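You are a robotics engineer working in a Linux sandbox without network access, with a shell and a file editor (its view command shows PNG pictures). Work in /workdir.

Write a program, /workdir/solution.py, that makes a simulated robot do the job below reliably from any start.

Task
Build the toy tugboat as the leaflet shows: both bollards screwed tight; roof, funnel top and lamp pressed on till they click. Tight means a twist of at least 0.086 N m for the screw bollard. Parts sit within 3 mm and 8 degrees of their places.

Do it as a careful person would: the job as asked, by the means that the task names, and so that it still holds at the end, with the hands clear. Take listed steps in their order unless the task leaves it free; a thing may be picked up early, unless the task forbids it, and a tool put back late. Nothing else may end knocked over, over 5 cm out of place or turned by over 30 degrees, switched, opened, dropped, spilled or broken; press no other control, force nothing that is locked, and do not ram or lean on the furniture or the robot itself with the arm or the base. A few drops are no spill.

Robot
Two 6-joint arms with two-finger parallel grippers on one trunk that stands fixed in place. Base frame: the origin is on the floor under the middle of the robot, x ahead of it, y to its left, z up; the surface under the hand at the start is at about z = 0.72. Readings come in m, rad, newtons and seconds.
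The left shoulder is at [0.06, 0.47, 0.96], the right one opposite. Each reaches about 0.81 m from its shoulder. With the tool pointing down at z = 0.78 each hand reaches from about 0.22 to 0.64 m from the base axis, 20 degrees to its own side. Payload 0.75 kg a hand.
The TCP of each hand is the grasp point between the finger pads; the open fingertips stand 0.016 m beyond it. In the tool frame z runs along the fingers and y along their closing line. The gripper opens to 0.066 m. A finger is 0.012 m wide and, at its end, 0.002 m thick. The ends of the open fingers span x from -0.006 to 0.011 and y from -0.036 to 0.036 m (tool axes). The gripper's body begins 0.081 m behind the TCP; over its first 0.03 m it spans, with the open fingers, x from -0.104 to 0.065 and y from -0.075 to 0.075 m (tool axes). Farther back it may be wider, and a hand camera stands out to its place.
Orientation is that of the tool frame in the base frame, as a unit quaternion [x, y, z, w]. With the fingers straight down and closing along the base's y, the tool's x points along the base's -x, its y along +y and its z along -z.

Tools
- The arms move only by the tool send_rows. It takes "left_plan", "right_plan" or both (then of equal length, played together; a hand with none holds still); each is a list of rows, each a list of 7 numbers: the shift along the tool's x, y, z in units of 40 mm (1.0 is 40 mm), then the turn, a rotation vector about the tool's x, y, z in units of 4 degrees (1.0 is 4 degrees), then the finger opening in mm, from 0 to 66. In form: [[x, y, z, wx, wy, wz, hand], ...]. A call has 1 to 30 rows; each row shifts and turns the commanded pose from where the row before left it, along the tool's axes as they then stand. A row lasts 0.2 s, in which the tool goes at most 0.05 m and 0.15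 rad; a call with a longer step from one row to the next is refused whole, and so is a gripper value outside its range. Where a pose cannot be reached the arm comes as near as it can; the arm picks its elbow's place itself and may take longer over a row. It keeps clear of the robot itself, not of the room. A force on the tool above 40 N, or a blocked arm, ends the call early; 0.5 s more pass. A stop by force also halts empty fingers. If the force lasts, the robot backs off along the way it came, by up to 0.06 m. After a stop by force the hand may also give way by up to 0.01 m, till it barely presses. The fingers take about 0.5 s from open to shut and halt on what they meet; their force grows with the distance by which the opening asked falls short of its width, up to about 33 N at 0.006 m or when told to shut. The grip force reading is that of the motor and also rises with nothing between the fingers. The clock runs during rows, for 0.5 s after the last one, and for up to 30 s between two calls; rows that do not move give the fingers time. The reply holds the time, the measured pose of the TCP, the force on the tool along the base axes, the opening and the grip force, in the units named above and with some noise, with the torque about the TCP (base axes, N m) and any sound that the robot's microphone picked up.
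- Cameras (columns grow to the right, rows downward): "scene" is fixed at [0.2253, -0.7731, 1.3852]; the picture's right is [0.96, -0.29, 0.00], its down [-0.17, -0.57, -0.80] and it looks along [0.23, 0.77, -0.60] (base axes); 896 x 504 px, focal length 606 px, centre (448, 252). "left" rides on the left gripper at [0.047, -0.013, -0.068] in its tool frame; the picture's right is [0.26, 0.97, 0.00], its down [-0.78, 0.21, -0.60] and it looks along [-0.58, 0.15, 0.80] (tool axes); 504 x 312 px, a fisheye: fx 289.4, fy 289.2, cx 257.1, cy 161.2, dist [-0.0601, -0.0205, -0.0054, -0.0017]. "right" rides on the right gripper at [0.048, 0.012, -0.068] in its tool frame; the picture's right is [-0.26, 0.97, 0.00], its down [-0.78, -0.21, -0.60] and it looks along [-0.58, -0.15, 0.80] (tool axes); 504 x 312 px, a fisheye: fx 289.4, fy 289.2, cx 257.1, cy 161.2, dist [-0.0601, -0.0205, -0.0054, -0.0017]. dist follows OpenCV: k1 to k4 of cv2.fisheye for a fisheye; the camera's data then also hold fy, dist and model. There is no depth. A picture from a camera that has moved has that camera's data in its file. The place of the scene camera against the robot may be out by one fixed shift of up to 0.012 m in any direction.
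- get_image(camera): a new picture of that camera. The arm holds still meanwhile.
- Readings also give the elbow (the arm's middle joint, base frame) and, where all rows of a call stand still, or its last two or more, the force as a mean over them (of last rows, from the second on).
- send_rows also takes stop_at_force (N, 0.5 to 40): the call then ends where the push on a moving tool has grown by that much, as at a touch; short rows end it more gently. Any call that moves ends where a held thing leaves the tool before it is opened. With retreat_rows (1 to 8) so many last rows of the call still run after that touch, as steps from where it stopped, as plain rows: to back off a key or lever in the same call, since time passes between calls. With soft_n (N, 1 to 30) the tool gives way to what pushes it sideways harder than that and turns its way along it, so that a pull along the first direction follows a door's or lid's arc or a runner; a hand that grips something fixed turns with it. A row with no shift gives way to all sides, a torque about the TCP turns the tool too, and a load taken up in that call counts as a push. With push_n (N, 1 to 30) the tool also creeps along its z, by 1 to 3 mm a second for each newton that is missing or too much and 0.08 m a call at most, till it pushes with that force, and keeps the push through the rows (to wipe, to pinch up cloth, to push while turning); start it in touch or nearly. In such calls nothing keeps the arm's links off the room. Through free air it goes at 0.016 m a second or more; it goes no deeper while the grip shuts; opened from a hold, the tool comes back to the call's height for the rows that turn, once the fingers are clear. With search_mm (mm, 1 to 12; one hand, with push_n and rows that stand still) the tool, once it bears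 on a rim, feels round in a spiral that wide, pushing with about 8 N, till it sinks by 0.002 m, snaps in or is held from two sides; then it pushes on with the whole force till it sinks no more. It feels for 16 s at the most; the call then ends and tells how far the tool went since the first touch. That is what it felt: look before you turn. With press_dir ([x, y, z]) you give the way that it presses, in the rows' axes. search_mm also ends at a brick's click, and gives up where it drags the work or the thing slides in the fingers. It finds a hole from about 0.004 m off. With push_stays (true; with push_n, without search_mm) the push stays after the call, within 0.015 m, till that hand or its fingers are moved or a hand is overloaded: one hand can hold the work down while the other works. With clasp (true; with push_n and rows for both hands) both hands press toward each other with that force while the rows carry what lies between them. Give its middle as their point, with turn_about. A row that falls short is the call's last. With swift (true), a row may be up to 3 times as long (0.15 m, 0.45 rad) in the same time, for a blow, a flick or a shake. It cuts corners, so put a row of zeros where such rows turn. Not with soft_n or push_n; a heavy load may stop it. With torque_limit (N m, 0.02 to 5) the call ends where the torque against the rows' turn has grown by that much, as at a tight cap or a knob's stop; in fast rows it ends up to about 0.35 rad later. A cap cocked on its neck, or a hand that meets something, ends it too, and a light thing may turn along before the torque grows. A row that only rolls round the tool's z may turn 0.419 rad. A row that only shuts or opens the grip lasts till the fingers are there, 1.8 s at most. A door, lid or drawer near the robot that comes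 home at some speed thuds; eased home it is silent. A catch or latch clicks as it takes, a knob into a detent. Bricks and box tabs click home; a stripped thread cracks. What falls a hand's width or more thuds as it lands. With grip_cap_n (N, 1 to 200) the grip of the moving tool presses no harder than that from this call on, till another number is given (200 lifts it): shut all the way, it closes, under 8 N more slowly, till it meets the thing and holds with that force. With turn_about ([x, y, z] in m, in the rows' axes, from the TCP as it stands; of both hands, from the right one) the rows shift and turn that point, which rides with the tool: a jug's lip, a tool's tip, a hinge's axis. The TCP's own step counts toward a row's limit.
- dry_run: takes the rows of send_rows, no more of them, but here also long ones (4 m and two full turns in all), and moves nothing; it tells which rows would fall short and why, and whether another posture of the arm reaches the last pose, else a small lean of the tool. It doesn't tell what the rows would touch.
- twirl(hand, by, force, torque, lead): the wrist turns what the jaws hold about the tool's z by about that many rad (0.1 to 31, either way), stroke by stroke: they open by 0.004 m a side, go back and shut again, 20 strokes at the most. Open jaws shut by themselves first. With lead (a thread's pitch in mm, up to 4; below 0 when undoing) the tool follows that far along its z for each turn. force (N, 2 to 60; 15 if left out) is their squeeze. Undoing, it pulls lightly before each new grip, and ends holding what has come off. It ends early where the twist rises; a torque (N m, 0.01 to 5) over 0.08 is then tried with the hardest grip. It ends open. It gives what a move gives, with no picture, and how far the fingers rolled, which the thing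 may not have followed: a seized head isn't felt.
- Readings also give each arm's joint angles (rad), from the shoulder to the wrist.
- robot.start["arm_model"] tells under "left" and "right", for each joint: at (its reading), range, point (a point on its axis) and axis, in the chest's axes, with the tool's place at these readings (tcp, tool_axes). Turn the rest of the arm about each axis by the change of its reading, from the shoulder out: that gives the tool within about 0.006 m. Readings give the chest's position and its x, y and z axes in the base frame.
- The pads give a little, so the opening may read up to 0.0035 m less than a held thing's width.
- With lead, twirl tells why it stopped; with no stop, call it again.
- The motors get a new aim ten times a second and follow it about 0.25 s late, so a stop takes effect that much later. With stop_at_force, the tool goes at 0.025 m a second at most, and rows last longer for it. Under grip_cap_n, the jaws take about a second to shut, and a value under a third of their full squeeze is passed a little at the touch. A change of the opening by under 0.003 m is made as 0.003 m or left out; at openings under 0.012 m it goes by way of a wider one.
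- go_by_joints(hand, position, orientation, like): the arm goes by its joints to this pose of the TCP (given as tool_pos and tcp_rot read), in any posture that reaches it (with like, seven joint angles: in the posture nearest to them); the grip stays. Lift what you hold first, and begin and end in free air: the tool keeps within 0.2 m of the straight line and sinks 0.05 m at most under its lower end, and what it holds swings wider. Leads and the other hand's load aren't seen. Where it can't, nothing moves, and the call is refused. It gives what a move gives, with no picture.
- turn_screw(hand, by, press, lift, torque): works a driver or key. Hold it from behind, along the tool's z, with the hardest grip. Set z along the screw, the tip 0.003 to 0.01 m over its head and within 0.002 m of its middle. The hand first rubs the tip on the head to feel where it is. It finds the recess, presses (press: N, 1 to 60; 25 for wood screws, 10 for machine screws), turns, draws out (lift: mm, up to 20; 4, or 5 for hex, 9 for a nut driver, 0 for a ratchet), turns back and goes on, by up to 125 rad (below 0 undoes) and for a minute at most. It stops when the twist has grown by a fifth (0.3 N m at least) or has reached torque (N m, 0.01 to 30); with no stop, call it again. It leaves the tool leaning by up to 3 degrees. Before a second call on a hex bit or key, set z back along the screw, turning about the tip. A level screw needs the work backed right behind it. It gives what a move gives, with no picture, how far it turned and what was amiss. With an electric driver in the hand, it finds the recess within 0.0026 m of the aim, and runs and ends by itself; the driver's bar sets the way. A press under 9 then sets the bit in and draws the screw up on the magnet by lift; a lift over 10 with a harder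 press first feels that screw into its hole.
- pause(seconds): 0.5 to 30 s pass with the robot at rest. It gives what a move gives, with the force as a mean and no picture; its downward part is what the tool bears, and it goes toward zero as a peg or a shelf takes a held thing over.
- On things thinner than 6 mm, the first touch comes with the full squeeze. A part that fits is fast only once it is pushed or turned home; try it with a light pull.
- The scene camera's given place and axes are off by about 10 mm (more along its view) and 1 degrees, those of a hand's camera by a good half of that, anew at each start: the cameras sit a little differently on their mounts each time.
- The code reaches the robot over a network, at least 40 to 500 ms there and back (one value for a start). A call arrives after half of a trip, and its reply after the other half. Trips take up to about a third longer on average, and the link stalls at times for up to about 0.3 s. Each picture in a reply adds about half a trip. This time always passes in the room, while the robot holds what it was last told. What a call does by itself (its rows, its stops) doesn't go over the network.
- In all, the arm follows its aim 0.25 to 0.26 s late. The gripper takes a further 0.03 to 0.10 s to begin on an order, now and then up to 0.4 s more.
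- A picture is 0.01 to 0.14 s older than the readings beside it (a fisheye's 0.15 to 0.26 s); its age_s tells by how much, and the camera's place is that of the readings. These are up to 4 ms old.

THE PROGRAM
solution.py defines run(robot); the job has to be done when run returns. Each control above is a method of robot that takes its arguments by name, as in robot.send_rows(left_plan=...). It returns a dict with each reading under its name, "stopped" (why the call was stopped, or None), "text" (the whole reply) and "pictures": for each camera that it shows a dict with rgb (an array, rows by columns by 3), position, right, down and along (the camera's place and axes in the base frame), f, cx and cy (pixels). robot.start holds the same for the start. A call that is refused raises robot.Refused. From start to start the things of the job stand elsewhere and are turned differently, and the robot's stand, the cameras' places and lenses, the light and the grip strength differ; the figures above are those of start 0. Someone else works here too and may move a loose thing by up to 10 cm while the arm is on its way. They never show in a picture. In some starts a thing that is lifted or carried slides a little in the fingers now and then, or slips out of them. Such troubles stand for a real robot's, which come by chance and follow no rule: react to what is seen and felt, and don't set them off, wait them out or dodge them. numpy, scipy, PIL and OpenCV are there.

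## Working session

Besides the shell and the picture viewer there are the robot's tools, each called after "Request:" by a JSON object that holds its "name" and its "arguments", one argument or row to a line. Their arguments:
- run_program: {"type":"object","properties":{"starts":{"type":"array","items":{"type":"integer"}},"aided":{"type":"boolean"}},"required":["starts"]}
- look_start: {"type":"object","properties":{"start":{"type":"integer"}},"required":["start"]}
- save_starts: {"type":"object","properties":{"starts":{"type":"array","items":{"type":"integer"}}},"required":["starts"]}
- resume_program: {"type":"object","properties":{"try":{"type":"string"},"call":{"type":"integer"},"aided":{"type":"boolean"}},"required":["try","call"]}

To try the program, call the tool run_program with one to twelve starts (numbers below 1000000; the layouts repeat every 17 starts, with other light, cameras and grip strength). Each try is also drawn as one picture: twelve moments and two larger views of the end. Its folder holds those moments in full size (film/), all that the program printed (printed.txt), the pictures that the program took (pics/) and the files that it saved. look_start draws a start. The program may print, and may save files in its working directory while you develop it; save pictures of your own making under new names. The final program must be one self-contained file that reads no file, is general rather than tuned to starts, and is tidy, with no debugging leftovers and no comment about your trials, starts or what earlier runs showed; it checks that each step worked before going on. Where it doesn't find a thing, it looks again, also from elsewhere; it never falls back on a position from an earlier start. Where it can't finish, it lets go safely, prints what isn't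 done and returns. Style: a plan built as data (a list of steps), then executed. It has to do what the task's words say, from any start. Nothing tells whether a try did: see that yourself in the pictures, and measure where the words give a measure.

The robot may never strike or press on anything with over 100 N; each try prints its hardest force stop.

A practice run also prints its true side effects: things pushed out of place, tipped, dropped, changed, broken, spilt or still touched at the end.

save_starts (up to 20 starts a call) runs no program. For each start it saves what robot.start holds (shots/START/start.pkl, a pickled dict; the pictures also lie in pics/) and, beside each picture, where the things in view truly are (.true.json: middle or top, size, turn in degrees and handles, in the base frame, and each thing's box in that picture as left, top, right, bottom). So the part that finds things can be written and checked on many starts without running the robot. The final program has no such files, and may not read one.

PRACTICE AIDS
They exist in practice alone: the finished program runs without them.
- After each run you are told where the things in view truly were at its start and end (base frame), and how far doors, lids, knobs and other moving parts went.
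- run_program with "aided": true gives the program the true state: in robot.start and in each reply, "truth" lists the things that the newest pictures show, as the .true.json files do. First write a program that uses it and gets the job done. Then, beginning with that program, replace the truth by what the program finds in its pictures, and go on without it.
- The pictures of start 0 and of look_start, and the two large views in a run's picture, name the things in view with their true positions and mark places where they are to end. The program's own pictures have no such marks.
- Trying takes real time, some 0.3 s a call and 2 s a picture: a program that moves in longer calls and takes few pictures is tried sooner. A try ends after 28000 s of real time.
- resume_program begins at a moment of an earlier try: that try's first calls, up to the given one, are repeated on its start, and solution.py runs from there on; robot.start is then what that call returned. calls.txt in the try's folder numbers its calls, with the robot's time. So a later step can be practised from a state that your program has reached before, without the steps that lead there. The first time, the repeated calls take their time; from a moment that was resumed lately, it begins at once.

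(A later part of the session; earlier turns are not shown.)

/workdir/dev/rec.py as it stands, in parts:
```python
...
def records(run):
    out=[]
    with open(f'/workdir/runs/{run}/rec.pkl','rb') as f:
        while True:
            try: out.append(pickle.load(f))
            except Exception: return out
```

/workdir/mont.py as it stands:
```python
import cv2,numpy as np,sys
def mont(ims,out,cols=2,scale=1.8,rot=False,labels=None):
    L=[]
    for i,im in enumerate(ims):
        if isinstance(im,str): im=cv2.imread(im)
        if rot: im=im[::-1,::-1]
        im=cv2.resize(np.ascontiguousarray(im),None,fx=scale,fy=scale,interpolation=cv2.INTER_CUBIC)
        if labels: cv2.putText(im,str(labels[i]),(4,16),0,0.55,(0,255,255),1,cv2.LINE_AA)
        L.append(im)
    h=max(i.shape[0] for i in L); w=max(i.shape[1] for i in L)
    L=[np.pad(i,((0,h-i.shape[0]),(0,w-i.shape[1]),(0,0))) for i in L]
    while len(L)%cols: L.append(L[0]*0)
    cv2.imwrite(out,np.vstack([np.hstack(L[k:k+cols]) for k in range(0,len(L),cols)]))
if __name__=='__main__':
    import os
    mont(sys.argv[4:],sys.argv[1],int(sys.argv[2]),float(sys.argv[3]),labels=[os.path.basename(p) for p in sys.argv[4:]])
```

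```bash
cd /workdir; cat src/scene.py; for s in 13 15 12; do echo == $s; grep "stroke\|screw \|setback\|sits" runs/02*_start$s/log.txt | tail -40 | grep "^runs/02[3-9]" | grep "028\|02[4-9]" | cut -c1-260 | tail -25; done 2>/dev/null | head -100; ls runs | tail -10
```

```text
from space import *
# ---------------------------------------------------------------- what the cameras tell

FLAT = np.array([30 * MM, 30 * MM, 1e-6, 1e-6, 1e-6, 1.0])
SLACK = np.array([0.35 * MM] * 3 + [0.002] * 3)
IN_CRADLE = np.array([1 * MM, 1 * MM, 1e-6, 1e-6, 1e-6, 0.008])
ARM_SPREAD = np.array([0.01] * 3 + [0.03] * 3 + [0.001] + [0.03] * 5)
KNUCKLES = {side: Shape().box((-32, 29), sorted((side * 9, side * 45)), (-81, -39), "finger").done() for side in (-1, 1)}


class Shot:
    """A picture with the joint angles at which it was taken."""

    def __init__(self, arm, picture):
        self.arm, self.picture, self.joints, self.opening = arm, picture, arm.joints.copy(), arm.opening
        self.slack, self.masks = np.eye(4), None
        self.slack = inverse(self.camera) @ arm.trim @ self.camera
        board = picture.board_colour()
        arm.board_colour = arm.board_colour if board is None else board
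        picture.sort_hues(arm.board_colour)

    @property
    def camera(self):
        return self.arm.base @ linkage(self.joints + self.arm.zero)[2] @ self.arm.mount @ self.slack

    def hand(self, shapes=FINGERS):
        tool = self.camera @ inverse(self.arm.mount)
        return [(shape, tool @ frame((0, side * self.opening / 2, 0))) for side, shape in shapes.items()]

    def sketch(self, bodies):
        """The distance and the hue of the bodies at every third pixel."""
        cells = np.stack(np.meshgrid(*(np.arange(1, size, 3) for size in self.picture.size)), -1)
        depth, _, _, hue = render(self.camera, bodies, self.picture.rays(cells.reshape(-1, 2)))
        return depth.reshape(cells.shape[:2]), hue.reshape(cells.shape[:2])

    def guard(self, held=False):
        """The pixels that the hand may cover; a held part is seen up to the very fingers."""
        if self.masks is None:
            masks = [np.isfinite(self.sketch(self.hand(shapes))[0]).repeat(3, 0).repeat(3, 1) for shapes in (KNUCKLES, FINGERS)]
            self.masks = [cv2.dilate(mask.astype(np.uint8), np.ones((9, 9))) > 0 for mask in (masks[0] | masks[1], masks[0])]
        return self.masks[held]

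    def shows(self, point):
        seen = carry(inverse(self.camera), point)
        pixel = self.picture.project(seen)
        return seen[2] > 0 and self.picture.holds(pixel, 8) and not self.guard()[int(pixel[1]), int(pixel[0])]

    def edges(self, parts, wanted, reach, spacing=3.0, held=False):
        bodies = [(part.shape, part.pose) for part in parts] + self.hand()
        found = expected_edges(self.picture, self.camera, bodies, [parts.index(part) for part in wanted], spacing, self.guard(held))
        return [(part, match_edges(self.picture, edges, reach)) for part, edges in zip(wanted, found) if len(edges.depth)]


def in_frame(terms, pose, target):
    """Turn derivatives by a motion in the frame `pose` into those by a motion in the frame `target`."""
    local = inverse(target) @ pose
    shift = terms[:, :3] @ local[:3, :3].T
    return np.hstack([shift, terms[:, 3:] @ local[:3, :3].T + cross(local[:3, 3], shift)])


def find_mount(arm, shots):
    """Work out how the camera sits on the hand from the outlines of the fingers."""
    shifts = (np.array(list(np.ndindex(15, 15, 19))) - (7, 7, 9)) * (2, 2, 2.5) * MM
    score, arm.mount = np.zeros(len(shifts)), arm.nominal_mount

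    def outlines(shot):
        fingers = [(shape, frame((0, side * shot.opening / 2, 0))) for side, shape in FINGERS.items()]
        found = expected_edges(shot.picture, arm.mount, fingers, (0, 1), 3.0)
        return [(inverse(arm.mount) @ pose, edges.only(edges.border)) for (_, pose), edges in zip(fingers, found)]

    for shot in shots:
        grey = np.log(shot.picture.soft.max(2) + 5)
        bright = cv2.GaussianBlur(np.clip(grey, *np.percentile(grey, (20, 50))), (0, 0), 1.5)
        for _, edges in outlines(shot):
            edges = edges.only((edges.points[:, 2] > -0.025) & (np.arange(len(edges.depth)) % 2 == 0))
            for way in (-1, 1):
                points = shot.picture.rays(edges.pixels + way * 6 * edges.normals) * edges.depth[:, None]
                cell = np.clip(shot.picture.project(points - shifts[:, None]).astype(int), 0, shot.picture.size - 1)
                score += way * bright[cell[..., 1], cell[..., 0]] @ np.sign(edges.step[:, 0])
    arm.mount = arm.nominal_mount @ frame(shifts[score.argmax()])
    prior = np.diag(np.repeat([0.01, 0.015], 3) ** -2.0)
    for reach in (12, 8, 6, 4, 3, 2, 2):
        normal, pull, fits = prior.copy(), prior @ step_of(inverse(arm.nominal_mount) @ arm.mount), []
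        for shot in shots:
            for local, edges in outlines(shot):
                miss, slope, weight = edge_terms(shot.picture, local, match_edges(shot.picture, edges, reach), max(0.6, 0.35 * reach))
                slope = -in_frame(slope, local, np.eye(4))
                normal, pull = normal + slope.T @ (slope * weight[:, None]), pull + slope.T @ (weight * miss)
                fits.extend((np.abs(miss) < 0.8) & (weight > 0))
        arm.mount = arm.mount @ nudge(-np.linalg.solve(normal, pull))
    return np.mean(fits)


def calibrate(shots, parts, loose, reaches):
    """Adjust the arms, the pictures and the loose parts together till the parts' edges fit all pictures."""
    arms = list(dict.fromkeys(shot.arm for shot in shots))
    places, size = {}, 0
    for thing, count in [(arm, 12) for arm in arms] + [(thing, 6) for thing in shots + loose]:
        places[thing], size = np.arange(size, size + count), size + count
    for reach in reaches:
        found = [(shot, part, edges) for shot in shots for part, edges in shot.edges(parts, parts, reach, 4.0 + reach / 4)]
        for scale in (max(0.8, 0.6 * reach), max(0.6, 0.3 * reach)):
            spread, pull = np.zeros(size), np.zeros(size)
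            for arm in arms:
                spread[places[arm]], pull[places[arm]] = ARM_SPREAD, np.append(step_of(inverse(arm.shoulder) @ arm.base), arm.zero)
            for shot in shots:
                spread[places[shot]], pull[places[shot]] = SLACK * max(1, reach / 6), step_of(shot.slack)
            for part in loose:
                spread[places[part]] = FLAT * (0.2, 0.2, 1, 1, 1, 0.2)
            normal, pull, chains, fits = np.diag(spread ** -2), pull / spread ** 2, {}, {shot: [0] for shot in shots}
            for shot in shots:
                axes, pivots, _ = linkage(shot.joints + shot.arm.zero)
                joints = np.hstack([cross(pivots, axes), axes])
                chains[shot] = shot.camera, np.vstack([np.eye(6), joints]).T
            for shot, part, edges in found:
                camera, chain = chains[shot]
                miss, slope, weight = edge_terms(shot.picture, inverse(camera) @ part.pose, edges, scale)
                terms = [-in_frame(slope, part.pose, shot.arm.base) @ chain, -in_frame(slope, part.pose, camera)]
                index = [places[shot.arm], places[shot]]
                if part in loose:
                    terms.append(in_frame(slope, part.pose, frame(part.pose[:3, 3])))
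                    index.append(places[part])
                terms, index, weight = np.hstack(terms), np.concatenate(index), weight / max(1, reach / 3) ** 2
                normal[np.ix_(index, index)] += terms.T @ (terms * weight[:, None])
                pull[index] += terms.T @ (weight * miss)
                fits[shot].extend((np.abs(miss) < 0.8) & (weight > 0))
            step = -np.linalg.solve(normal, pull)
            for arm in arms:
                arm.base, arm.zero = arm.base @ nudge(step[places[arm][:6]]), arm.zero + step[places[arm][6:]]
            for shot in shots:
                shot.slack = shot.slack @ nudge(step[places[shot]])
            for part in loose:
                part.pose = frame(part.pose[:3, 3] + step[places[part][:3]], rot_of(step[places[part][3:]]) @ part.pose[:3, :3])
    return np.array([np.mean(fits[shot]) for shot in shots])


def fit(shots, parts, moving, spread, reaches, about=None, held=False):
    """Move some parts as one body till their edges fit the pictures; gives the share of edges that do, and their number."""
    about = frame(moving[0].middle) if about is None else about
    first, total, fits = [part.pose for part in moving], np.zeros(6), []
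    for reach in reaches:
        found = [(shot, shot.camera, part, edges) for shot in shots for part, edges in shot.edges(parts, moving, reach, 2.0, held)]
        for scale in (max(0.8, 0.6 * reach), max(0.7, 0.4 * reach), max(0.6, 0.25 * reach)):
            normal, pull, fits = np.diag(spread ** -2.0), total / spread ** 2, []
            doubt = max(1, reach / 2) * max(1, sum(len(entry[3].depth) for entry in found) / 300)
            for shot, camera, part, edges in found:
                miss, slope, weight = edge_terms(shot.picture, inverse(camera) @ part.pose, edges, scale)
                slope, weight = in_frame(slope, part.pose, shifted(about, about[:3, :3] @ total[:3])), weight / doubt
                normal, pull = normal + slope.T @ (slope * weight[:, None]), pull + slope.T @ (weight * miss)
                fits.extend((np.abs(miss) < 0.9) & (weight > 0))
            total = total - np.linalg.solve(normal, pull)
            for part, pose in zip(moving, first):
                part.pose = about @ nudge(total) @ inverse(about) @ pose
    return np.sum(fits) / (len(fits) + 5), len(fits)


def register(shot, parts, plays, boat, spread, reaches):
    """Move the camera of a picture, the parts of the boat as one, and each known part within its play, till their edges fit.

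    Gives for each part that shows the share of its edges that fit and their number, and the motion of the boat."""
    known, slack, keel = list(plays), shot.slack, frame(boat[0].middle)
    first, middles = [part.pose for part in known], [frame(part.middle) for part in known]
    spreads = np.concatenate([spread, IN_CRADLE, *plays.values()])
    total, shares = np.zeros(len(spreads)), {}
    for reach in reaches:
        found, shares = shot.edges(parts, known, reach, 2.0), {}
        for scale in (max(0.8, 0.6 * reach), max(0.7, 0.4 * reach), max(0.6, 0.25 * reach)):
            firm = spreads ** -2.0 * np.where(np.arange(len(spreads)) < 12, 1, max(1, reach / 3) ** 2)
            normal, pull, camera = np.diag(firm), total * firm, shot.camera
            for part, edges in found:
                miss, slope, weight = edge_terms(shot.picture, inverse(camera) @ part.pose, edges, scale)
                terms = np.hstack([-in_frame(slope, part.pose, camera), in_frame(slope, part.pose, keel) * (part in boat),
                                   in_frame(slope, part.pose, frame(part.middle))])
                index = np.append(np.arange(12), np.arange(12, 18) + 6 * known.index(part))
                shares[part] = np.mean((np.abs(miss) < 0.9) & (weight > 0)), len(miss)
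                weight = weight / max(1, reach / 2) / (1 + len(miss) / 150)
                normal[np.ix_(index, index)] += terms.T @ (terms * weight[:, None])
                pull[index] += terms.T @ (weight * miss)
            total = total - np.linalg.solve(normal, pull)
            shot.slack, motion = slack @ nudge(total[:6]), keel @ nudge(total[6:12]) @ inverse(keel)
            for part, pose, middle, step in zip(known, first, middles, total.reshape(-1, 6)[2:]):
                part.pose = (motion if part in boat else np.eye(4)) @ middle @ nudge(step) @ inverse(middle) @ pose
    return shares, motion


def align(shot, parts):
    """Turn the camera of a picture till the colours of known parts roughly fall where they show."""
    _, hue = shot.sketch([(part.shape, part.pose) for part in parts])
    hue = np.where(cv2.dilate((hue >= 0).astype(np.uint8), np.ones((13, 13))) > 0, np.maximum(hue, HUE_OF["teal"]), -1)
    row, column = np.nonzero((hue >= 0) & ~shot.guard()[1::3, 1::3])
    row, column = (index[::len(index) // 1200 + 1] for index in (row, column))
    if len(row) < 200:
        return
    rays, best = shot.picture.rays(np.column_stack([column, row]) * 3 + 1), np.zeros(3)
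    for step, count in ((0.03, 9), (0.01, 7)):
        turns = best + (np.array(list(np.ndindex(count, count, count))) - count // 2) * step
        pixels = shot.picture.project(rays @ Rotation.from_rotvec(turns).as_matrix())
        cell = np.clip(pixels.astype(int), 0, shot.picture.size - 1)
        odds = shot.picture.odds[cell[..., 1] // 2, cell[..., 0] // 2, hue[row, column]]
        seen = shot.picture.holds(pixels) & ~shot.guard()[cell[..., 1], cell[..., 0]]
        best = turns[((odds * seen).sum(1) / (seen.sum(1) + 30) - 300 * (turns ** 2).sum(1)).argmax()]
    shot.slack = shot.slack @ frame(rot=rot_of(best))


class Layers:
    """What the pictures show at a few heights over a patch of the table, leaving out the parts that are known."""

    LEVELS = np.array([4, 11, 19, 32]) * MM
    patterns = {}

    def __init__(self, shots, parts, low, high, cell, floor=TABLE_TOP):
        self.low, self.cell = np.array(low), cell
        cells = tuple(((np.array(high) - low) / cell).astype(int))
        self.floor = height_map(parts, self.low, cells, cell, floor)
        flat = self.low + np.stack(np.meshgrid(*map(np.arange, cells), indexing="ij"), -1) * cell
        points = np.concatenate([np.dstack([flat, self.floor + level]).reshape(-1, 3) for level in self.LEVELS]).astype(np.float32)
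        total, weight = np.zeros((len(points), len(HUES)), np.float32), np.zeros((len(points), 1), np.float32)
        for shot in shots:
            seen = carry(inverse(shot.camera).astype(np.float32), points)
            reach = np.linalg.norm(seen, axis=1)
            index = np.flatnonzero((seen[:, 2] > 0.55 * reach) & (reach < 0.55))
            pixels = shot.picture.project(seen[index])
            inside = shot.picture.holds(pixels)
            index, pixels = index[inside], pixels[inside]
            column, row = (pixels + 0.5).astype(int).T
            depth, hue = shot.sketch([(part.shape, part.pose) for part in parts])
            known = cv2.dilate((hue[..., None] == np.arange(len(HUES))).astype(np.uint8), np.ones((3, 3)))
            known[..., HUE_OF["teal"]] = 0
            known[..., HUE_OF["steel"]] = known[..., HUE_OF["white"]] = known[..., HUE_OF["steel"]] | known[..., HUE_OF["white"]]
            share = ((depth[row // 3, column // 3] > reach[index]) & ~shot.guard()[row, column]) * (0.2 / reach[index]) ** 3
            total[index] += shot.picture.hues(pixels) * (1 - known[row // 3, column // 3]) * (share[:, None] / 255).astype(np.float32)
            weight[index, 0] += share
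        self.odds = ((total @ ALIKE + 0.02 * 0.3) / (weight + 0.02)).reshape(len(self.LEVELS), *cells, -1)

    def pattern(self, kind, rest):
        """How a part shows in the layers when it is seen from all round: a zero-mean mask for each level and hue."""
        key = kind, rest, self.cell
        if key not in self.patterns:
            corners = carry(kind.rests[rest], kind.shape.vertices)
            middle = (corners.min(0) + corners.max(0)) / 2 * (1, 1, 0)
            pose, half = shifted(kind.rests[rest], -middle), int((np.hypot(*(corners - middle).T[:2]).max() + 0.01) / self.cell)
            flat = (np.array(list(np.ndindex(2 * half + 1, 2 * half + 1))) - half) * self.cell
            masks = {}
            for k, height in enumerate(self.LEVELS[self.LEVELS < max(corners[:, 2].max() + MM, 0.005)]):
                points, shares = np.column_stack([flat, np.full(len(flat), height)]), np.zeros((len(flat), len(HUES)))
                for eye in [0.25 * UP] + [rot_z(turn * np.pi / 4) @ (0.13, 0, 0.22) for turn in range(8)]:
                    hue = render(frame(eye), [(kind.shape, pose)], unit(points - eye))[3]
                    shares += (hue[:, None] == np.arange(len(HUES))) / 9
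                for hue in np.flatnonzero(shares.max(0) > 0.3):
                    mask = shares[:, hue].reshape(2 * half + 1, -1).astype(np.float32)
                    near = cv2.dilate((shares.sum(1) > 0.4).reshape(mask.shape).astype(np.uint8),
                                      cv2.getStructuringElement(cv2.MORPH_ELLIPSE, (2 * int(0.008 / self.cell) + 1,) * 2)) > 0
                    masks[k, hue] = (mask - mask[near].mean()) * near
            scale = sum((mask ** 2).sum() for mask in masks.values())
            self.patterns[key] = pose, {which: mask / scale for which, mask in masks.items()}, half
        return self.patterns[key]

    def guesses(self, kind, rest, count):
        """The likeliest poses of a part that lies in a given way, with their scores."""
        pose, masks, half = self.pattern(kind, rest)
        on_end = abs(kind.rests[rest][2, 2]) > 0.9
        period = 360 // kind.repeats if on_end else 360
        yaws = np.arange(0, period, 15 if half * self.cell < 0.05 else 7.5 if half * self.cell < 0.1 else 5)
        best, which = np.full(self.floor.shape, -1, np.float32), np.zeros(self.floor.shape)
        for yaw in yaws:
            spin = cv2.getRotationMatrix2D((half, half), yaw, 1)
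            score = sum(cv2.filter2D(self.odds[level, ..., hue], -1, cv2.warpAffine(mask, spin, mask.shape))
                        for (level, hue), mask in masks.items())
            which[score > best], best = yaw, np.maximum(best, score)
        best *= np.where(self.floor > TABLE_TOP + MM, 1, 0.7)
        found = []
        for _ in range(count):
            cell = np.unravel_index(best.argmax(), best.shape)
            around = tuple(slice(max(k - half // 2, 0), k + half // 2 + 1) for k in cell)
            place = (*(self.low + np.array(cell) * self.cell), np.percentile(self.floor[around], 60))
            found.append((float(best[cell]), frame(place, rot_z(np.radians(which[cell]))) @ pose))
            best[around] = -1
        return found


def nearest(shots, point, count):
    return sorted((shot for shot in shots if shot.shows(point)), key=lambda shot: np.linalg.norm(shot.camera[:3, 3] - point))[:count]


def around(parts, part):
    """The parts that may hide or back a part, and the part itself."""
    return [other for other in parts if other is not part and
            np.linalg.norm(other.middle - part.middle) < other.shape.radius + part.shape.radius + 0.08] + [part]


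def agreement(shots, parts, part):
    """How well the pictures show the part's colours where it should show."""
    odds, bodies = [], [(other.shape, other.pose) for other in parts]
    for shot in shots:
        corners = shot.picture.project(carry(inverse(shot.camera) @ part.pose, part.shape.vertices))
        low, high = np.maximum(corners.min(0), 0), np.minimum(corners.max(0), shot.picture.size - 1)
        pixels = low + np.array(list(np.ndindex(22, 22))) / 21 * np.maximum(high - low, 0)
        pixels = pixels[shot.picture.holds(pixels)]
        _, owner, _, hue = render(shot.camera, bodies + shot.hand(), shot.picture.rays(pixels))
        mine = (owner == parts.index(part)) & (hue >= 0)
        shown = shot.picture.hues(pixels[mine]) @ ALIKE / 255
        odds.extend(shown[np.arange(mine.sum()), hue[mine]])
    return np.sum(odds) / (len(odds) + 10)


def merit(shots, parts, part, spread, reaches=(8, 5, 3, 2)):
    """Fit a part to the pictures; gives how well it then suits them, and how many of its edge points should show."""
    company = around(parts, part)
    share, count = fit(shots, company, [part], spread, reaches)
    return share + 0.5 * agreement(shots, company, part), count
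== 13
runs/028_start13/log.txt: 229   sits? [109.1 108.1 108.1] 0.06 0.49 0.09 None/boat/[-0.5 0.6 -1.1] o0229
runs/028_start13/log.txt: 256   sits? [59.1 120.3 121.0] 0.63 7.52 0.33 None/boat/[0.2 0.6 -1.3] o0256
runs/028_start13/log.txt: 261   screw right 25 0.00 [-0.7 -0.8 7.2 -0.3 -0.3 -15.2] to go 36.37
runs/028_start13/log.txt: 267     stroke 24 to go 33.25 [0.04] [1.6 1.1] 24.40 [2.8 4.2 -2.5]
runs/028_start13/log.txt: 273     stroke 24 to go 30.13 [0.06] [1.6 2.0] 24.40 [2.0 1.9 1.2]
runs/028_start13/log.txt: 279     stroke 24 to go 27.01 [0.04] [1.9 2.0] 24.40 [2.2 2.4 -0.1]
runs/028_start13/log.txt: 285     stroke 24 to go 23.89 [0.03] [1.4 1.4] 24.40 [1.8 3.0 -0.5]
runs/028_start13/log.txt: 291     stroke 24 to go 20.77 [0.03] [1.1 1.2] 24.40 [4.4 4.2 0.7]
runs/028_start13/log.txt: 298     stroke 24 to go 17.65 [0.06] [2.3 2.6] 24.40 [1.2 1.2 0.4]
runs/028_start13/log.txt: 304     stroke 24 to go 14.53 [0.02] [2.4 1.5] 24.40 [0.9 0.9 0.3]
runs/028_start13/log.txt: 310     stroke 24 to go 11.41 [0.06] [1.7 2.0] 24.40 [2.6 2.9 1.1]
runs/028_start13/log.txt: 316     stroke 24 to go 8.29 [0.03] [2.2 1.4] 24.40 [2.2 1.9 -0.2]
runs/028_start13/log.txt: 322     stroke 24 to go 5.17 [0.08] [2.6 2.0] 24.40 [2.4 1.7 -0.3]
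runs/028_start13/log.txt: 328     stroke 24 to go 2.05 [0.04] [3.2 1.1] 24.40 [3.5 3.2 0.4]
runs/028_start13/log.txt: 337     stroke 24 to go -1.07 [0.05,0.03,0.07] [3.9 2.9] 24.40 [3.9 1.5 1.4]
runs/028_start13/log.txt: 345     stroke 8 to go -2.11 [0.21,0.32,0.28] [4.3 2.5] 24.40 [2.2 4.2 -0.4]
runs/028_start13/log.txt: 369 !! setback fore bollard the right arm was stopped: stopped in row 2 (right hand): the held thing left the tool; the commanded pose is now the measured one
runs/028_start13/log.txt: 375   sits? [77.5 30.1 30.1] 5.51 -2.36 0.30 None/boat/[-0.3 -0.2 -1.5] o0375
runs/028_start13/log.txt: 378   sits? [58.6 34.6 21.2] 5.63 -0.05 0.29 None/boat/[-1.1 -1.4 -1.8] o0378
runs/028_start13/log.txt: 539 !! setback fore bollard no bollard is to be seen
runs/028_start13/log.txt: 773 !! setback fore bollard no bollard is to be seen
runs/028_start13/log.txt: 791   sits? [124.6 126.6 125.6] 0.45 4.40 4.06 None/boat/[5.2 -1.2 -6.9] o0791
runs/028_start13/log.txt: 794   sits? [126.6 126.6 126.6] 1.19 4.63 4.40 None/boat/[4.1 -0.3 -7.5] o0794
runs/028_start13/log.txt: 797   sits? [109.5 111.9 111.3] 3.86 3.27 3.07 None/boat/[3.6 -0.3 -7.8] o0797
runs/028_start13/log.txt: 800   sits? [109.9 110.3 110.5] 1.68 3.78 4.37 None/boat/[4.4 -1.9 -7.1] o0800
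== 15
runs/028_start15/log.txt: 312 !! setback fore bollard the bollard is not where it was
runs/028_start15/log.txt: 392   sits? [27.9 112.4 112.4] 1.02 8.25 1.94 None/boat/[-10.8 5.7 5.5] o0392
runs/028_start15/log.txt: 399   screw right 25 0.00 [0.6 -0.0 7.0 -1.1 1.6 -0.1] to go 35.09
runs/028_start15/log.txt: 405     stroke 24 to go 31.97 [0.08] [1.7 -0.1] 24.40 [2.4 3.2 -0.4]
runs/028_start15/log.txt: 411     stroke 24 to go 28.85 [0.04] [2.3 -1.0] 24.40 [2.7 2.3 0.8]
runs/028_start15/log.txt: 418     stroke 24 to go 25.73 [0.07] [1.9 -0.6] 24.40 [1.4 2.2 0.0]
runs/028_start15/log.txt: 424     stroke 24 to go 22.61 [0.07] [3.5 -1.6] 24.10 [2.6 2.0 -0.8]
runs/028_start15/log.txt: 430     stroke 24 to go 19.49 [0.08] [2.2 -1.4] 24.40 [3.2 1.6 0.1]
runs/028_start15/log.txt: 436     stroke 24 to go 16.37 [0.07] [2.5 -1.7] 24.40 [2.8 2.1 -1.3]
runs/028_start15/log.txt: 442     stroke 24 to go 13.25 [0.08] [3.6 -1.2] 24.40 [1.9 1.9 -0.8]
runs/028_start15/log.txt: 448     stroke 24 to go 10.13 [0.04] [2.7 -1.1] 24.40 [2.2 1.8 0.0]
runs/028_start15/log.txt: 454     stroke 24 to go 7.01 [0.07] [2.9 -0.8] 24.40 [2.5 2.5 -0.3]
runs/028_start15/log.txt: 460     stroke 24 to go 3.89 [0.08] [2.4 -1.7] 24.40 [2.0 2.9 0.5]
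runs/028_start15/log.txt: 466     stroke 24 to go 0.77 [0.05] [2.9 -1.7] 24.40 [2.7 3.4 0.6]
runs/028_start15/log.txt: 475     stroke 24 to go -2.35 [0.07,0.09,0.04,0.06] [2.2 -2.3] 24.40 [2.6 3.0 -1.6]
runs/028_start15/log.txt: 483     stroke 8 to go -3.39 [0.20,0.26,0.34] [2.7 0.9] 24.40 [-1.7 -0.5 -2.0]
runs/028_start15/log.txt: 493 !! setback fore bollard the right arm was stopped: stopped in row 4 (right hand): the held thing left the tool; the commanded pose is now the measured one
runs/028_start15/log.txt: 499   sits? [10.5 32.4 9.7] 1.67 9.02 0.70 None/boat/[-11.5 4.6 5.6] o0499
runs/028_start15/log.txt: 502   sits? [9.3 21.5 7.5] 1.69 8.36 0.51 None/boat/[-11.5 5.4 5.7] o0502
runs/028_start15/log.txt: 559   sits? [116.1 116.6 113.9] 2.29 2.34 1.81 None/boat/[-11.1 5.7 6.6] o0559
runs/028_start15/log.txt: 562   sits? [114.7 115.1 116.1] 2.27 1.66 2.69 None/boat/[-11.0 5.6 6.6] o0562
runs/028_start15/log.txt: 565   screw right 25 0.00 [2.1 0.9 0.9 -2.3 1.8 74.0] to go 4.57
runs/028_start15/log.txt: 571 !! setback fore bollard the right arm was stopped: stopped in row 16 (right hand): the held thing left the tool; the commanded pose is now the measured one
runs/028_start15/log.txt: 591   sits? [68.1 54.2 68.0] 1.03 -1.71 5.57 None/boat/[-10.1 6.0 6.6] o0591
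runs/028_start15/log.txt: 594   sits? [54.0 50.4 57.2] 0.64 1.10 3.97 None/boat/[-10.1 6.0 6.6] o0594
== 12
runs/028_start12/log.txt: 180     stroke 16 to go 22.42 [-0.05] [0.9 -2.5] 24.50 [-5.2 3.1 -0.4]
runs/028_start12/log.txt: 186     stroke 16 to go 20.34 [0.05] [1.2 -1.1] 24.50 [-4.6 2.4 1.1]
runs/028_start12/log.txt: 192     stroke 16 to go 18.26 [0.02] [1.5 -2.7] 24.50 [-5.6 3.0 0.0]
runs/028_start12/log.txt: 198     stroke 16 to go 16.18 [-0.05] [0.6 -2.3] 24.50 [-4.0 1.6 -0.4]
runs/028_start12/log.txt: 204     stroke 16 to go 14.10 [0.01] [1.2 -2.4] 24.50 [-6.0 2.8 0.0]
runs/028_start12/log.txt: 210     stroke 16 to go 12.02 [-0.03] [2.3 -1.7] 24.50 [-3.3 3.1 0.5]
runs/028_start12/log.txt: 216     stroke 16 to go 9.94 [-0.02] [3.1 -2.6] 24.50 [-4.9 3.0 0.3]
runs/028_start12/log.txt: 222     stroke 16 to go 7.86 [-0.02] [3.3 -3.2] 24.50 [-3.8 3.5 -0.2]
runs/028_start12/log.txt: 228     stroke 16 to go 5.78 [-0.01] [3.3 -3.2] 24.50 [-4.9 2.0 -0.7]
runs/028_start12/log.txt: 234     stroke 16 to go 3.70 [-0.01] [1.0 -2.7] 24.50 [-4.8 3.0 0.3]
runs/028_start12/log.txt: 240     stroke 16 to go 1.62 [0.00] [2.1 -2.1] 24.50 [-3.3 1.8 -0.4]
runs/028_start12/log.txt: 247     stroke 16 to go -0.46 [0.00,-0.00] [3.0 -2.9] 24.50 [-3.1 2.1 -0.6]
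runs/028_start12/log.txt: 256     stroke 16 to go -2.54 [0.12,0.18,0.13,0.21] [4.2 -2.9] 24.80 [-4.9 1.8 0.1]
runs/028_start12/log.txt: 265     stroke 9 to go -3.71 [0.07,0.21,0.21,0.30] [8.1 -0.4] 21.30 [-10.6 9.3 13.3]
runs/028_start12/log.txt: 280   sits? [115.2 114.7 115.7] 0.15 0.46 0.66 None/boat/[0.3 0.2 -1.4] o0280
runs/028_start12/log.txt: 330   sits? [115.3 113.9 113.6] 0.92 5.90 0.80 None/boat/[-0.5 0.3 -1.6] o0330
runs/028_start12/log.txt: 333   screw right 21 15.00 [0.1 0.4 6.1 0.6 0.6 -0.2] to go 30.56
runs/028_start12/log.txt: 337 !! setback fore bollard the bollard did not come tight
runs/028_start12/log.txt: 343   sits? [120.3 125.4 125.0] 0.53 6.72 0.14 None/boat/[-0.5 0.3 -1.4] o0343
runs/028_start12/log.txt: 346 !! setback fore bollard the bollard is not where it was
runs/028_start12/log.txt: 350   sits? [30.7 118.9 48.3] 3.85 9.67 0.70 None/boat/[-0.3 -0.5 -1.6] o0350
runs/028_start12/log.txt: 353   sits? [86.7 84.4 86.2] 2.95 4.12 0.46 None/boat/[-0.4 0.2 -1.4] o0353
runs/028_start12/log.txt: 382   sits? [112.9 113.8 111.8] 0.49 6.65 0.73 None/boat/[0.4 -0.1 -1.4] o0382
runs/028_start12/log.txt: 385   screw right 21 15.00 [-0.3 1.0 6.2 0.3 0.5 -0.6] to go 31.32
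runs/028_start12/log.txt: 385 !! setback fore bollard the right arm cannot follow its line
027_start16
027_start5
027_start6
027_start7
028_start12
028_start13
028_start15
028_start16
028_start6
028_start7
```

```bash
cd /workdir; awk '$1>=326 && $1<=346' runs/028_start12/log.txt | cut -c1-240; cat dev/calls.py dev/rec.py dev/t25.py; cat m.sh
```

```text
 326     steer 1.50 0.00 [0.7 0.1 6.8] 0.73 owed 3.70 F [-2.8 -2.7 6.0]
 326   put True 6.80 0.51
 328   opened 41.30 41.50 [0.9 0.7 0.1]
 330   sits? [115.3 113.9 113.6] 0.92 5.90 0.80 None/boat/[-0.5 0.3 -1.6] o0330
 333   look 0.74 trim [-0.4 -1.8 -0.3 0.2 -0.1 0.3] part 1.18/149 [-0.0 -0.6 0.2 -0.1 0.1 0.0] None/boat/[-0.7 0.1 -1.4] o0333
 333   screw right 21 15.00 [0.1 0.4 6.1 0.6 0.6 -0.2] to go 30.56
 335     steer 0.00 0.00 [-0.6 -0.4 33.8] 0.68 owed 0.00 F [-0.4 -0.1 -0.3]
 336     steer 10.00 0.00 [1.8 0.9 29.8] 1.99 owed 6.01 F [-2.2 -1.6 0.4]
 337 !! setback fore bollard the bollard did not come tight
 340 STEP fore bollard
 343   sits? [120.3 125.4 125.0] 0.53 6.72 0.14 None/boat/[-0.5 0.3 -1.4] o0343
 346   look 0.07 trim [0.2 -0.2 0.6 -0.0 0.0 0.0] part 0.13/156 [-0.0 -0.2 3.2 0.0 0.0 0.0] None/boat/[-0.6 -0.1 -1.4] o0346
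 346 !! setback fore bollard the bollard is not where it was
import sys; from rec import *; import glob,numpy as np
run=os.path.basename(sorted(glob.glob(f'/workdir/runs/{sys.argv[1]}*'))[0]); base=int(open(f'/workdir/runs/{run}/base').read()); lo,hi=int(sys.argv[2]),int(sys.argv[3])
for n,name,kw,r in records(run):
    if lo<=n+base<=hi and name!='note':
        s='left' if 'left_plan' in kw or kw.get('hand')=='left' or kw.get('camera')=='left' else 'right'
        if name=='get_image': p=r['pictures'][kw['camera']]; print(n+base,name,np.round(p['position'],4),p.get('age_s')); continue
        rows=np.array(kw.get(s+'_plan',[[0]*7]))
        ex={k:v for k,v in r.items() if not k.startswith(('left_','right_','chest','pictures','text','truth','clock','stopped','left j','right j'))}
        print(n+base,name,s,len(rows),np.round(rows[:,:3].sum(0)*40,1),rows[-1,6].round(1),{k:v for k,v in kw.items() if 'plan' not in k and k not in('position','orientation','like','hand','press_dir')},r['clock'],r[s+'_tool_pos'],r[s+'_opening'],r[s+'_force'],r[s+'_ft_torque'],r['stopped'],ex or '')
import pickle,numpy as np,os,time
class TimeUp(BaseException): pass
class Rec:
    """records calls; rgb is left to the run's pics folder"""
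    def __init__(s,robot):
        s.robot=robot; s.start=robot.start; s.Refused=robot.Refused; s.n=0; s.limit=1e18; s.f=open('rec.pkl','wb'); s._put('start',{},robot.start)
    def _put(s,name,kw,r):
        r=dict(r)
        if 'pictures' in r: r['pictures']={c:{k:v for k,v in p.items() if k!='rgb'} for c,p in r['pictures'].items()}
        pickle.dump((s.n,name,kw,r),s.f); s.f.flush()
    def note(s,*a): pickle.dump((s.n,'note',a,{}),s.f); s.f.flush()
    def __getattr__(s,name):
        def f(**kw):
            if time.time()>s.limit or os.path.exists('/workdir/STOP'): raise TimeUp()
            s.n+=1; r=getattr(s.robot,name)(**kw); s._put(name,kw,r); return r
        return f
def records(run):
    out=[]
    with open(f'/workdir/runs/{run}/rec.pkl','rb') as f:
        while True:
            try: out.append(pickle.load(f))
            except Exception: return out
from harness import *
from rec import records
import glob
class L: pass
def trace(run,lo,hi,hyp):
    run=os.path.basename(sorted(glob.glob(f'/workdir/runs/{run}'))[0]); R=records(run); link=L(); link.reply=R[0][3]
    arms={s:Arm(link,s) for s in('right','left')}; T={s:linkage(a.joints)[2] for s,a in arms.items()}; out=[]
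    for n,name,kw,r in R[1:]:
        if n>hi: break
        if name=='go_by_joints': s=kw['hand']; T[s]=inverse(arms[s].shoulder)@frame(kw['position'],Rotation.from_quat(kw['orientation']).as_matrix())
        elif name=='send_rows':
            s='left' if 'left_plan' in kw else 'right'
            for row in kw[s+'_plan']:
                v=np.r_[np.array(row[:3])*0.04,np.radians(row[3:6])*4]
                T[s]=T[s]@(hyp(v) if n>=lo else nudge(v))
        else: continue
        a=arms[s]; a.read(r)
        if r['stopped']: T[s]=linkage(a.joints)[2]
        if n>=lo: out.append((n,len(kw.get(s+'_plan',[])),(linkage(a.joints)[2][:3,3]-T[s][:3,3])/MM,a.joints-joints_for(T[s]),a.opening,a.force,r,kw))
    return out
if __name__=='__main__':
  for n,k,d,lag,op,F,r,kw in trace(sys.argv[1],int(sys.argv[2]),int(sys.argv[3]),nudge):
    print(n,k,np.round(d,1),np.round(lag*1e3,0),round(op*1e3,1),F,[k for k in r if not k.startswith(('left','right','chest','pictures','text','truth','clock','stopped'))])
#!/bin/bash
# m.sh RUN cols scale n...
r=$(ls -d /workdir/runs/$1* | head -1); c=$2; s=$3; shift 3; f=""; for n in "$@"; do f="$f $r/o$(printf %04d $n).jpg"; done
python3 /workdir/mont.py /workdir/v/a.png $c $s $f
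```

```bash
cd /workdir/dev; python3 - <<'E'
from rec import *
for n,name,kw,r in records('028_start12'):
    if 331<=n<=337 and name!='get_image':
        print(n,name,r['right_joint angles'],r['right_tool_pos'],r['right_force'],[k for k in r if not k.startswith(('left','right','chest','pictures','text','truth','clock','stopped'))], r['stopped'])
print(records('028_start12')[0][3]['arm_model']['right'])
E
cat t24.py lay.py
```

```text
331 go_by_joints [0.634, 0.951, 0.0, 0.796, -0.124, 1.243, 0.105] [0.5611, -0.131, 0.8368] [2.7, 2.7, -0.7] [] None
332 send_rows [0.543, 1.234, 0.0, 0.243, 0.169, 1.649, -1.389] [0.5604, -0.1293, 0.8343] [0.9, 0.4, 0.6] [] None
334 send_rows [0.541, 1.145, 0.0, 0.414, 0.159, 1.555, -1.419] [0.5611, -0.1321, 0.8364] [-4.7, -2.8, 0.2] [] None
335 send_rows [0.541, 1.122, 0.0, 0.471, 0.161, 1.527, -1.415] [0.5578, -0.1335, 0.8321] [-0.4, -0.1, -0.3] [] None
336 send_rows [0.541, 1.121, 0.0, 0.489, 0.164, 1.499, -1.428] [0.5598, -0.1323, 0.828] [-2.2, -1.6, 0.4] [] None
337 send_rows [0.539, 1.121, 0.0, 0.503, 0.166, 1.492, -1.429] [0.5586, -0.1332, 0.8246] [-3.2, -1.8, 0.1] [] None
{'at': [1.0732, 0.41801, 0.0, 0.9519, -0.00052, 1.79437, 1.06797], 'range': [[-3.05433, 3.05433], [-1.81514, 1.22173], [0.0, 0.0], [0.03491, 3.10669], [-3.05433, 3.05433], [-1.8326, 2.19911], [-3.05433, 3.05433]], 'point': [[0.06, -0.47, -0.0481], [0.06, -0.47, 0.0], [0.06, -0.47, 0.0], [0.1441, -0.3151, 0.25], [0.2376, -0.1429, 0.2899], [0.2844, -0.0568, 0.3098], [0.2833, -0.0589, 0.2051]], 'axis': [[0.0, 0.0, 1.0], [-0.8788, 0.4773, 0.0], [0.0, 0.0, 0.0], [-0.8788, 0.4773, 0.0], [0.4677, 0.8611, 0.1995], [-0.8787, 0.4774, -0.0005], [-0.0105, -0.0203, -0.9997]], 'slides': [False, False, False, False, False, False, False], 'tcp': [0.2824, -0.0609, 0.1101], 'tool_axes':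 [[-0.9999, -0.0043, 0.0098], [-0.0045, 0.9998, -0.0202], [-0.0097, -0.0203, -0.9997]]}
"""dry plan of whole layouts with a hand that teleports the parts"""
from lay import *
class Tele:
    def __init__(s,B,out): s.B,s.out,s.part=B,out,None
    def push(s,part,k): s.out.append(f'PUSH {part.kind.name} {k.arm.side[0]}{np.degrees(np.pi-lean(k.tool)):.0f} y{k.tip[1]*1000:.0f} toll {k.toll:.1f} off {np.linalg.norm((carry(k.tool,k.tip)-part.middle)[:2])*1000:.0f} {(k.shift[:2]*1000).round()}'); part.pose=shifted(part.pose,k.shift)
    def take(s,m):
        T=m.part.pose@m.tool; s.part=m.part
        s.last=f'{m.part.kind.name}:{m.arm.side[0]}{np.degrees(np.arctan2(-T[2,0],-T[2,2])):.0f}({m.toll:.0f})'+('*' if m.width!=m.part.kind.pinches[0].width else '')
        if m.toll>5 or m.relay is not None: s.out.append(s.last+'>'*(m.relay is not None))
    def set_down(s,pose): s.part.pose=pose; s.part=None
for n in (range(17) if len(sys.argv)<2 else map(int,sys.argv[1:])):
    B=bench_of(n); out=[]; t=time.time(); J=Job.__new__(Job); J.bench=B; J.fitted={'hull':B.hull}; J.hand=Tele(B,out)
    J.clear_the_way(); out.append(f'|{time.time()-t:.0f}s|')
    for st in STEPS:
        try: p=J.fetch(st)
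        except Setback as e: out.append('FAIL '+str(e)); p=B.loose(st.kind)[0]
        p.pose=J.seat(st); p.fitted=True; J.fitted[st.name]=p; J.hand.part=None
    print(n,B.hull.pose[:2,3].round(2),round(time.time()-t),'; '.join(out),flush=True)
"""all 17 layouts as light pickles, for offline planning"""
from harness import *
import glob
class L: pass
START=pickle.load(open('/workdir/shots/0/start.pkl','rb')); START.pop('pictures',None)
def bench_of(n):
    A,P=pickle.load(open(f'/workdir/dev/lay/{n}.pkl','rb')); link=L(); link.reply=START
    link.arms=[Arm(link,s) for s in('right','left')]
    for a in link.arms: a.base,a.zero,a.mount=A[a.side]
    B=Bench(link); B.parts=[Part(KINDS[k],p) for k,p in P]; B.missing=[]; B.hull=B.parts[0]; B.board=B.parts[2]; B.hull.fitted=B.board.fitted=True
    return B
if __name__=='__main__':
    os.makedirs('lay',exist_ok=True)
    for f in glob.glob('/workdir/runs/01[01]_start*/cal.pkl'):
        A,S,P=pickle.load(open(f,'rb')); pickle.dump((A,P),open(f"lay/{f.split('start')[1].split('/')[0]}.pkl",'wb'))
    for f in glob.glob('/workdir/runs/024_start*/state0056.pkl'):
        st=pickle.load(open(f,'rb')); pickle.dump(({a['side']:(a['base'],a['zero'],a['mount']) for a in st['arms']},[(k,p) for k,p,_ in st['parts']]),open(f"lay/{f.split('start')[1].split('/')[0]}.pkl",'wb'))
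    for n in range(17):
        B=bench_of(n); inv=inverse(B.hull.pose)
        print(n,len(B.parts),np.round(B.hull.pose[:2,3],3).tolist(),[(p.kind.name,*np.round(carry(inv,p.middle)[:2]*1000).astype(int).tolist()) for p in B.parts[3:] if abs(carry(inv,p.middle)[0])<0.17 and carry(inv,p.middle)[1]>0])
```

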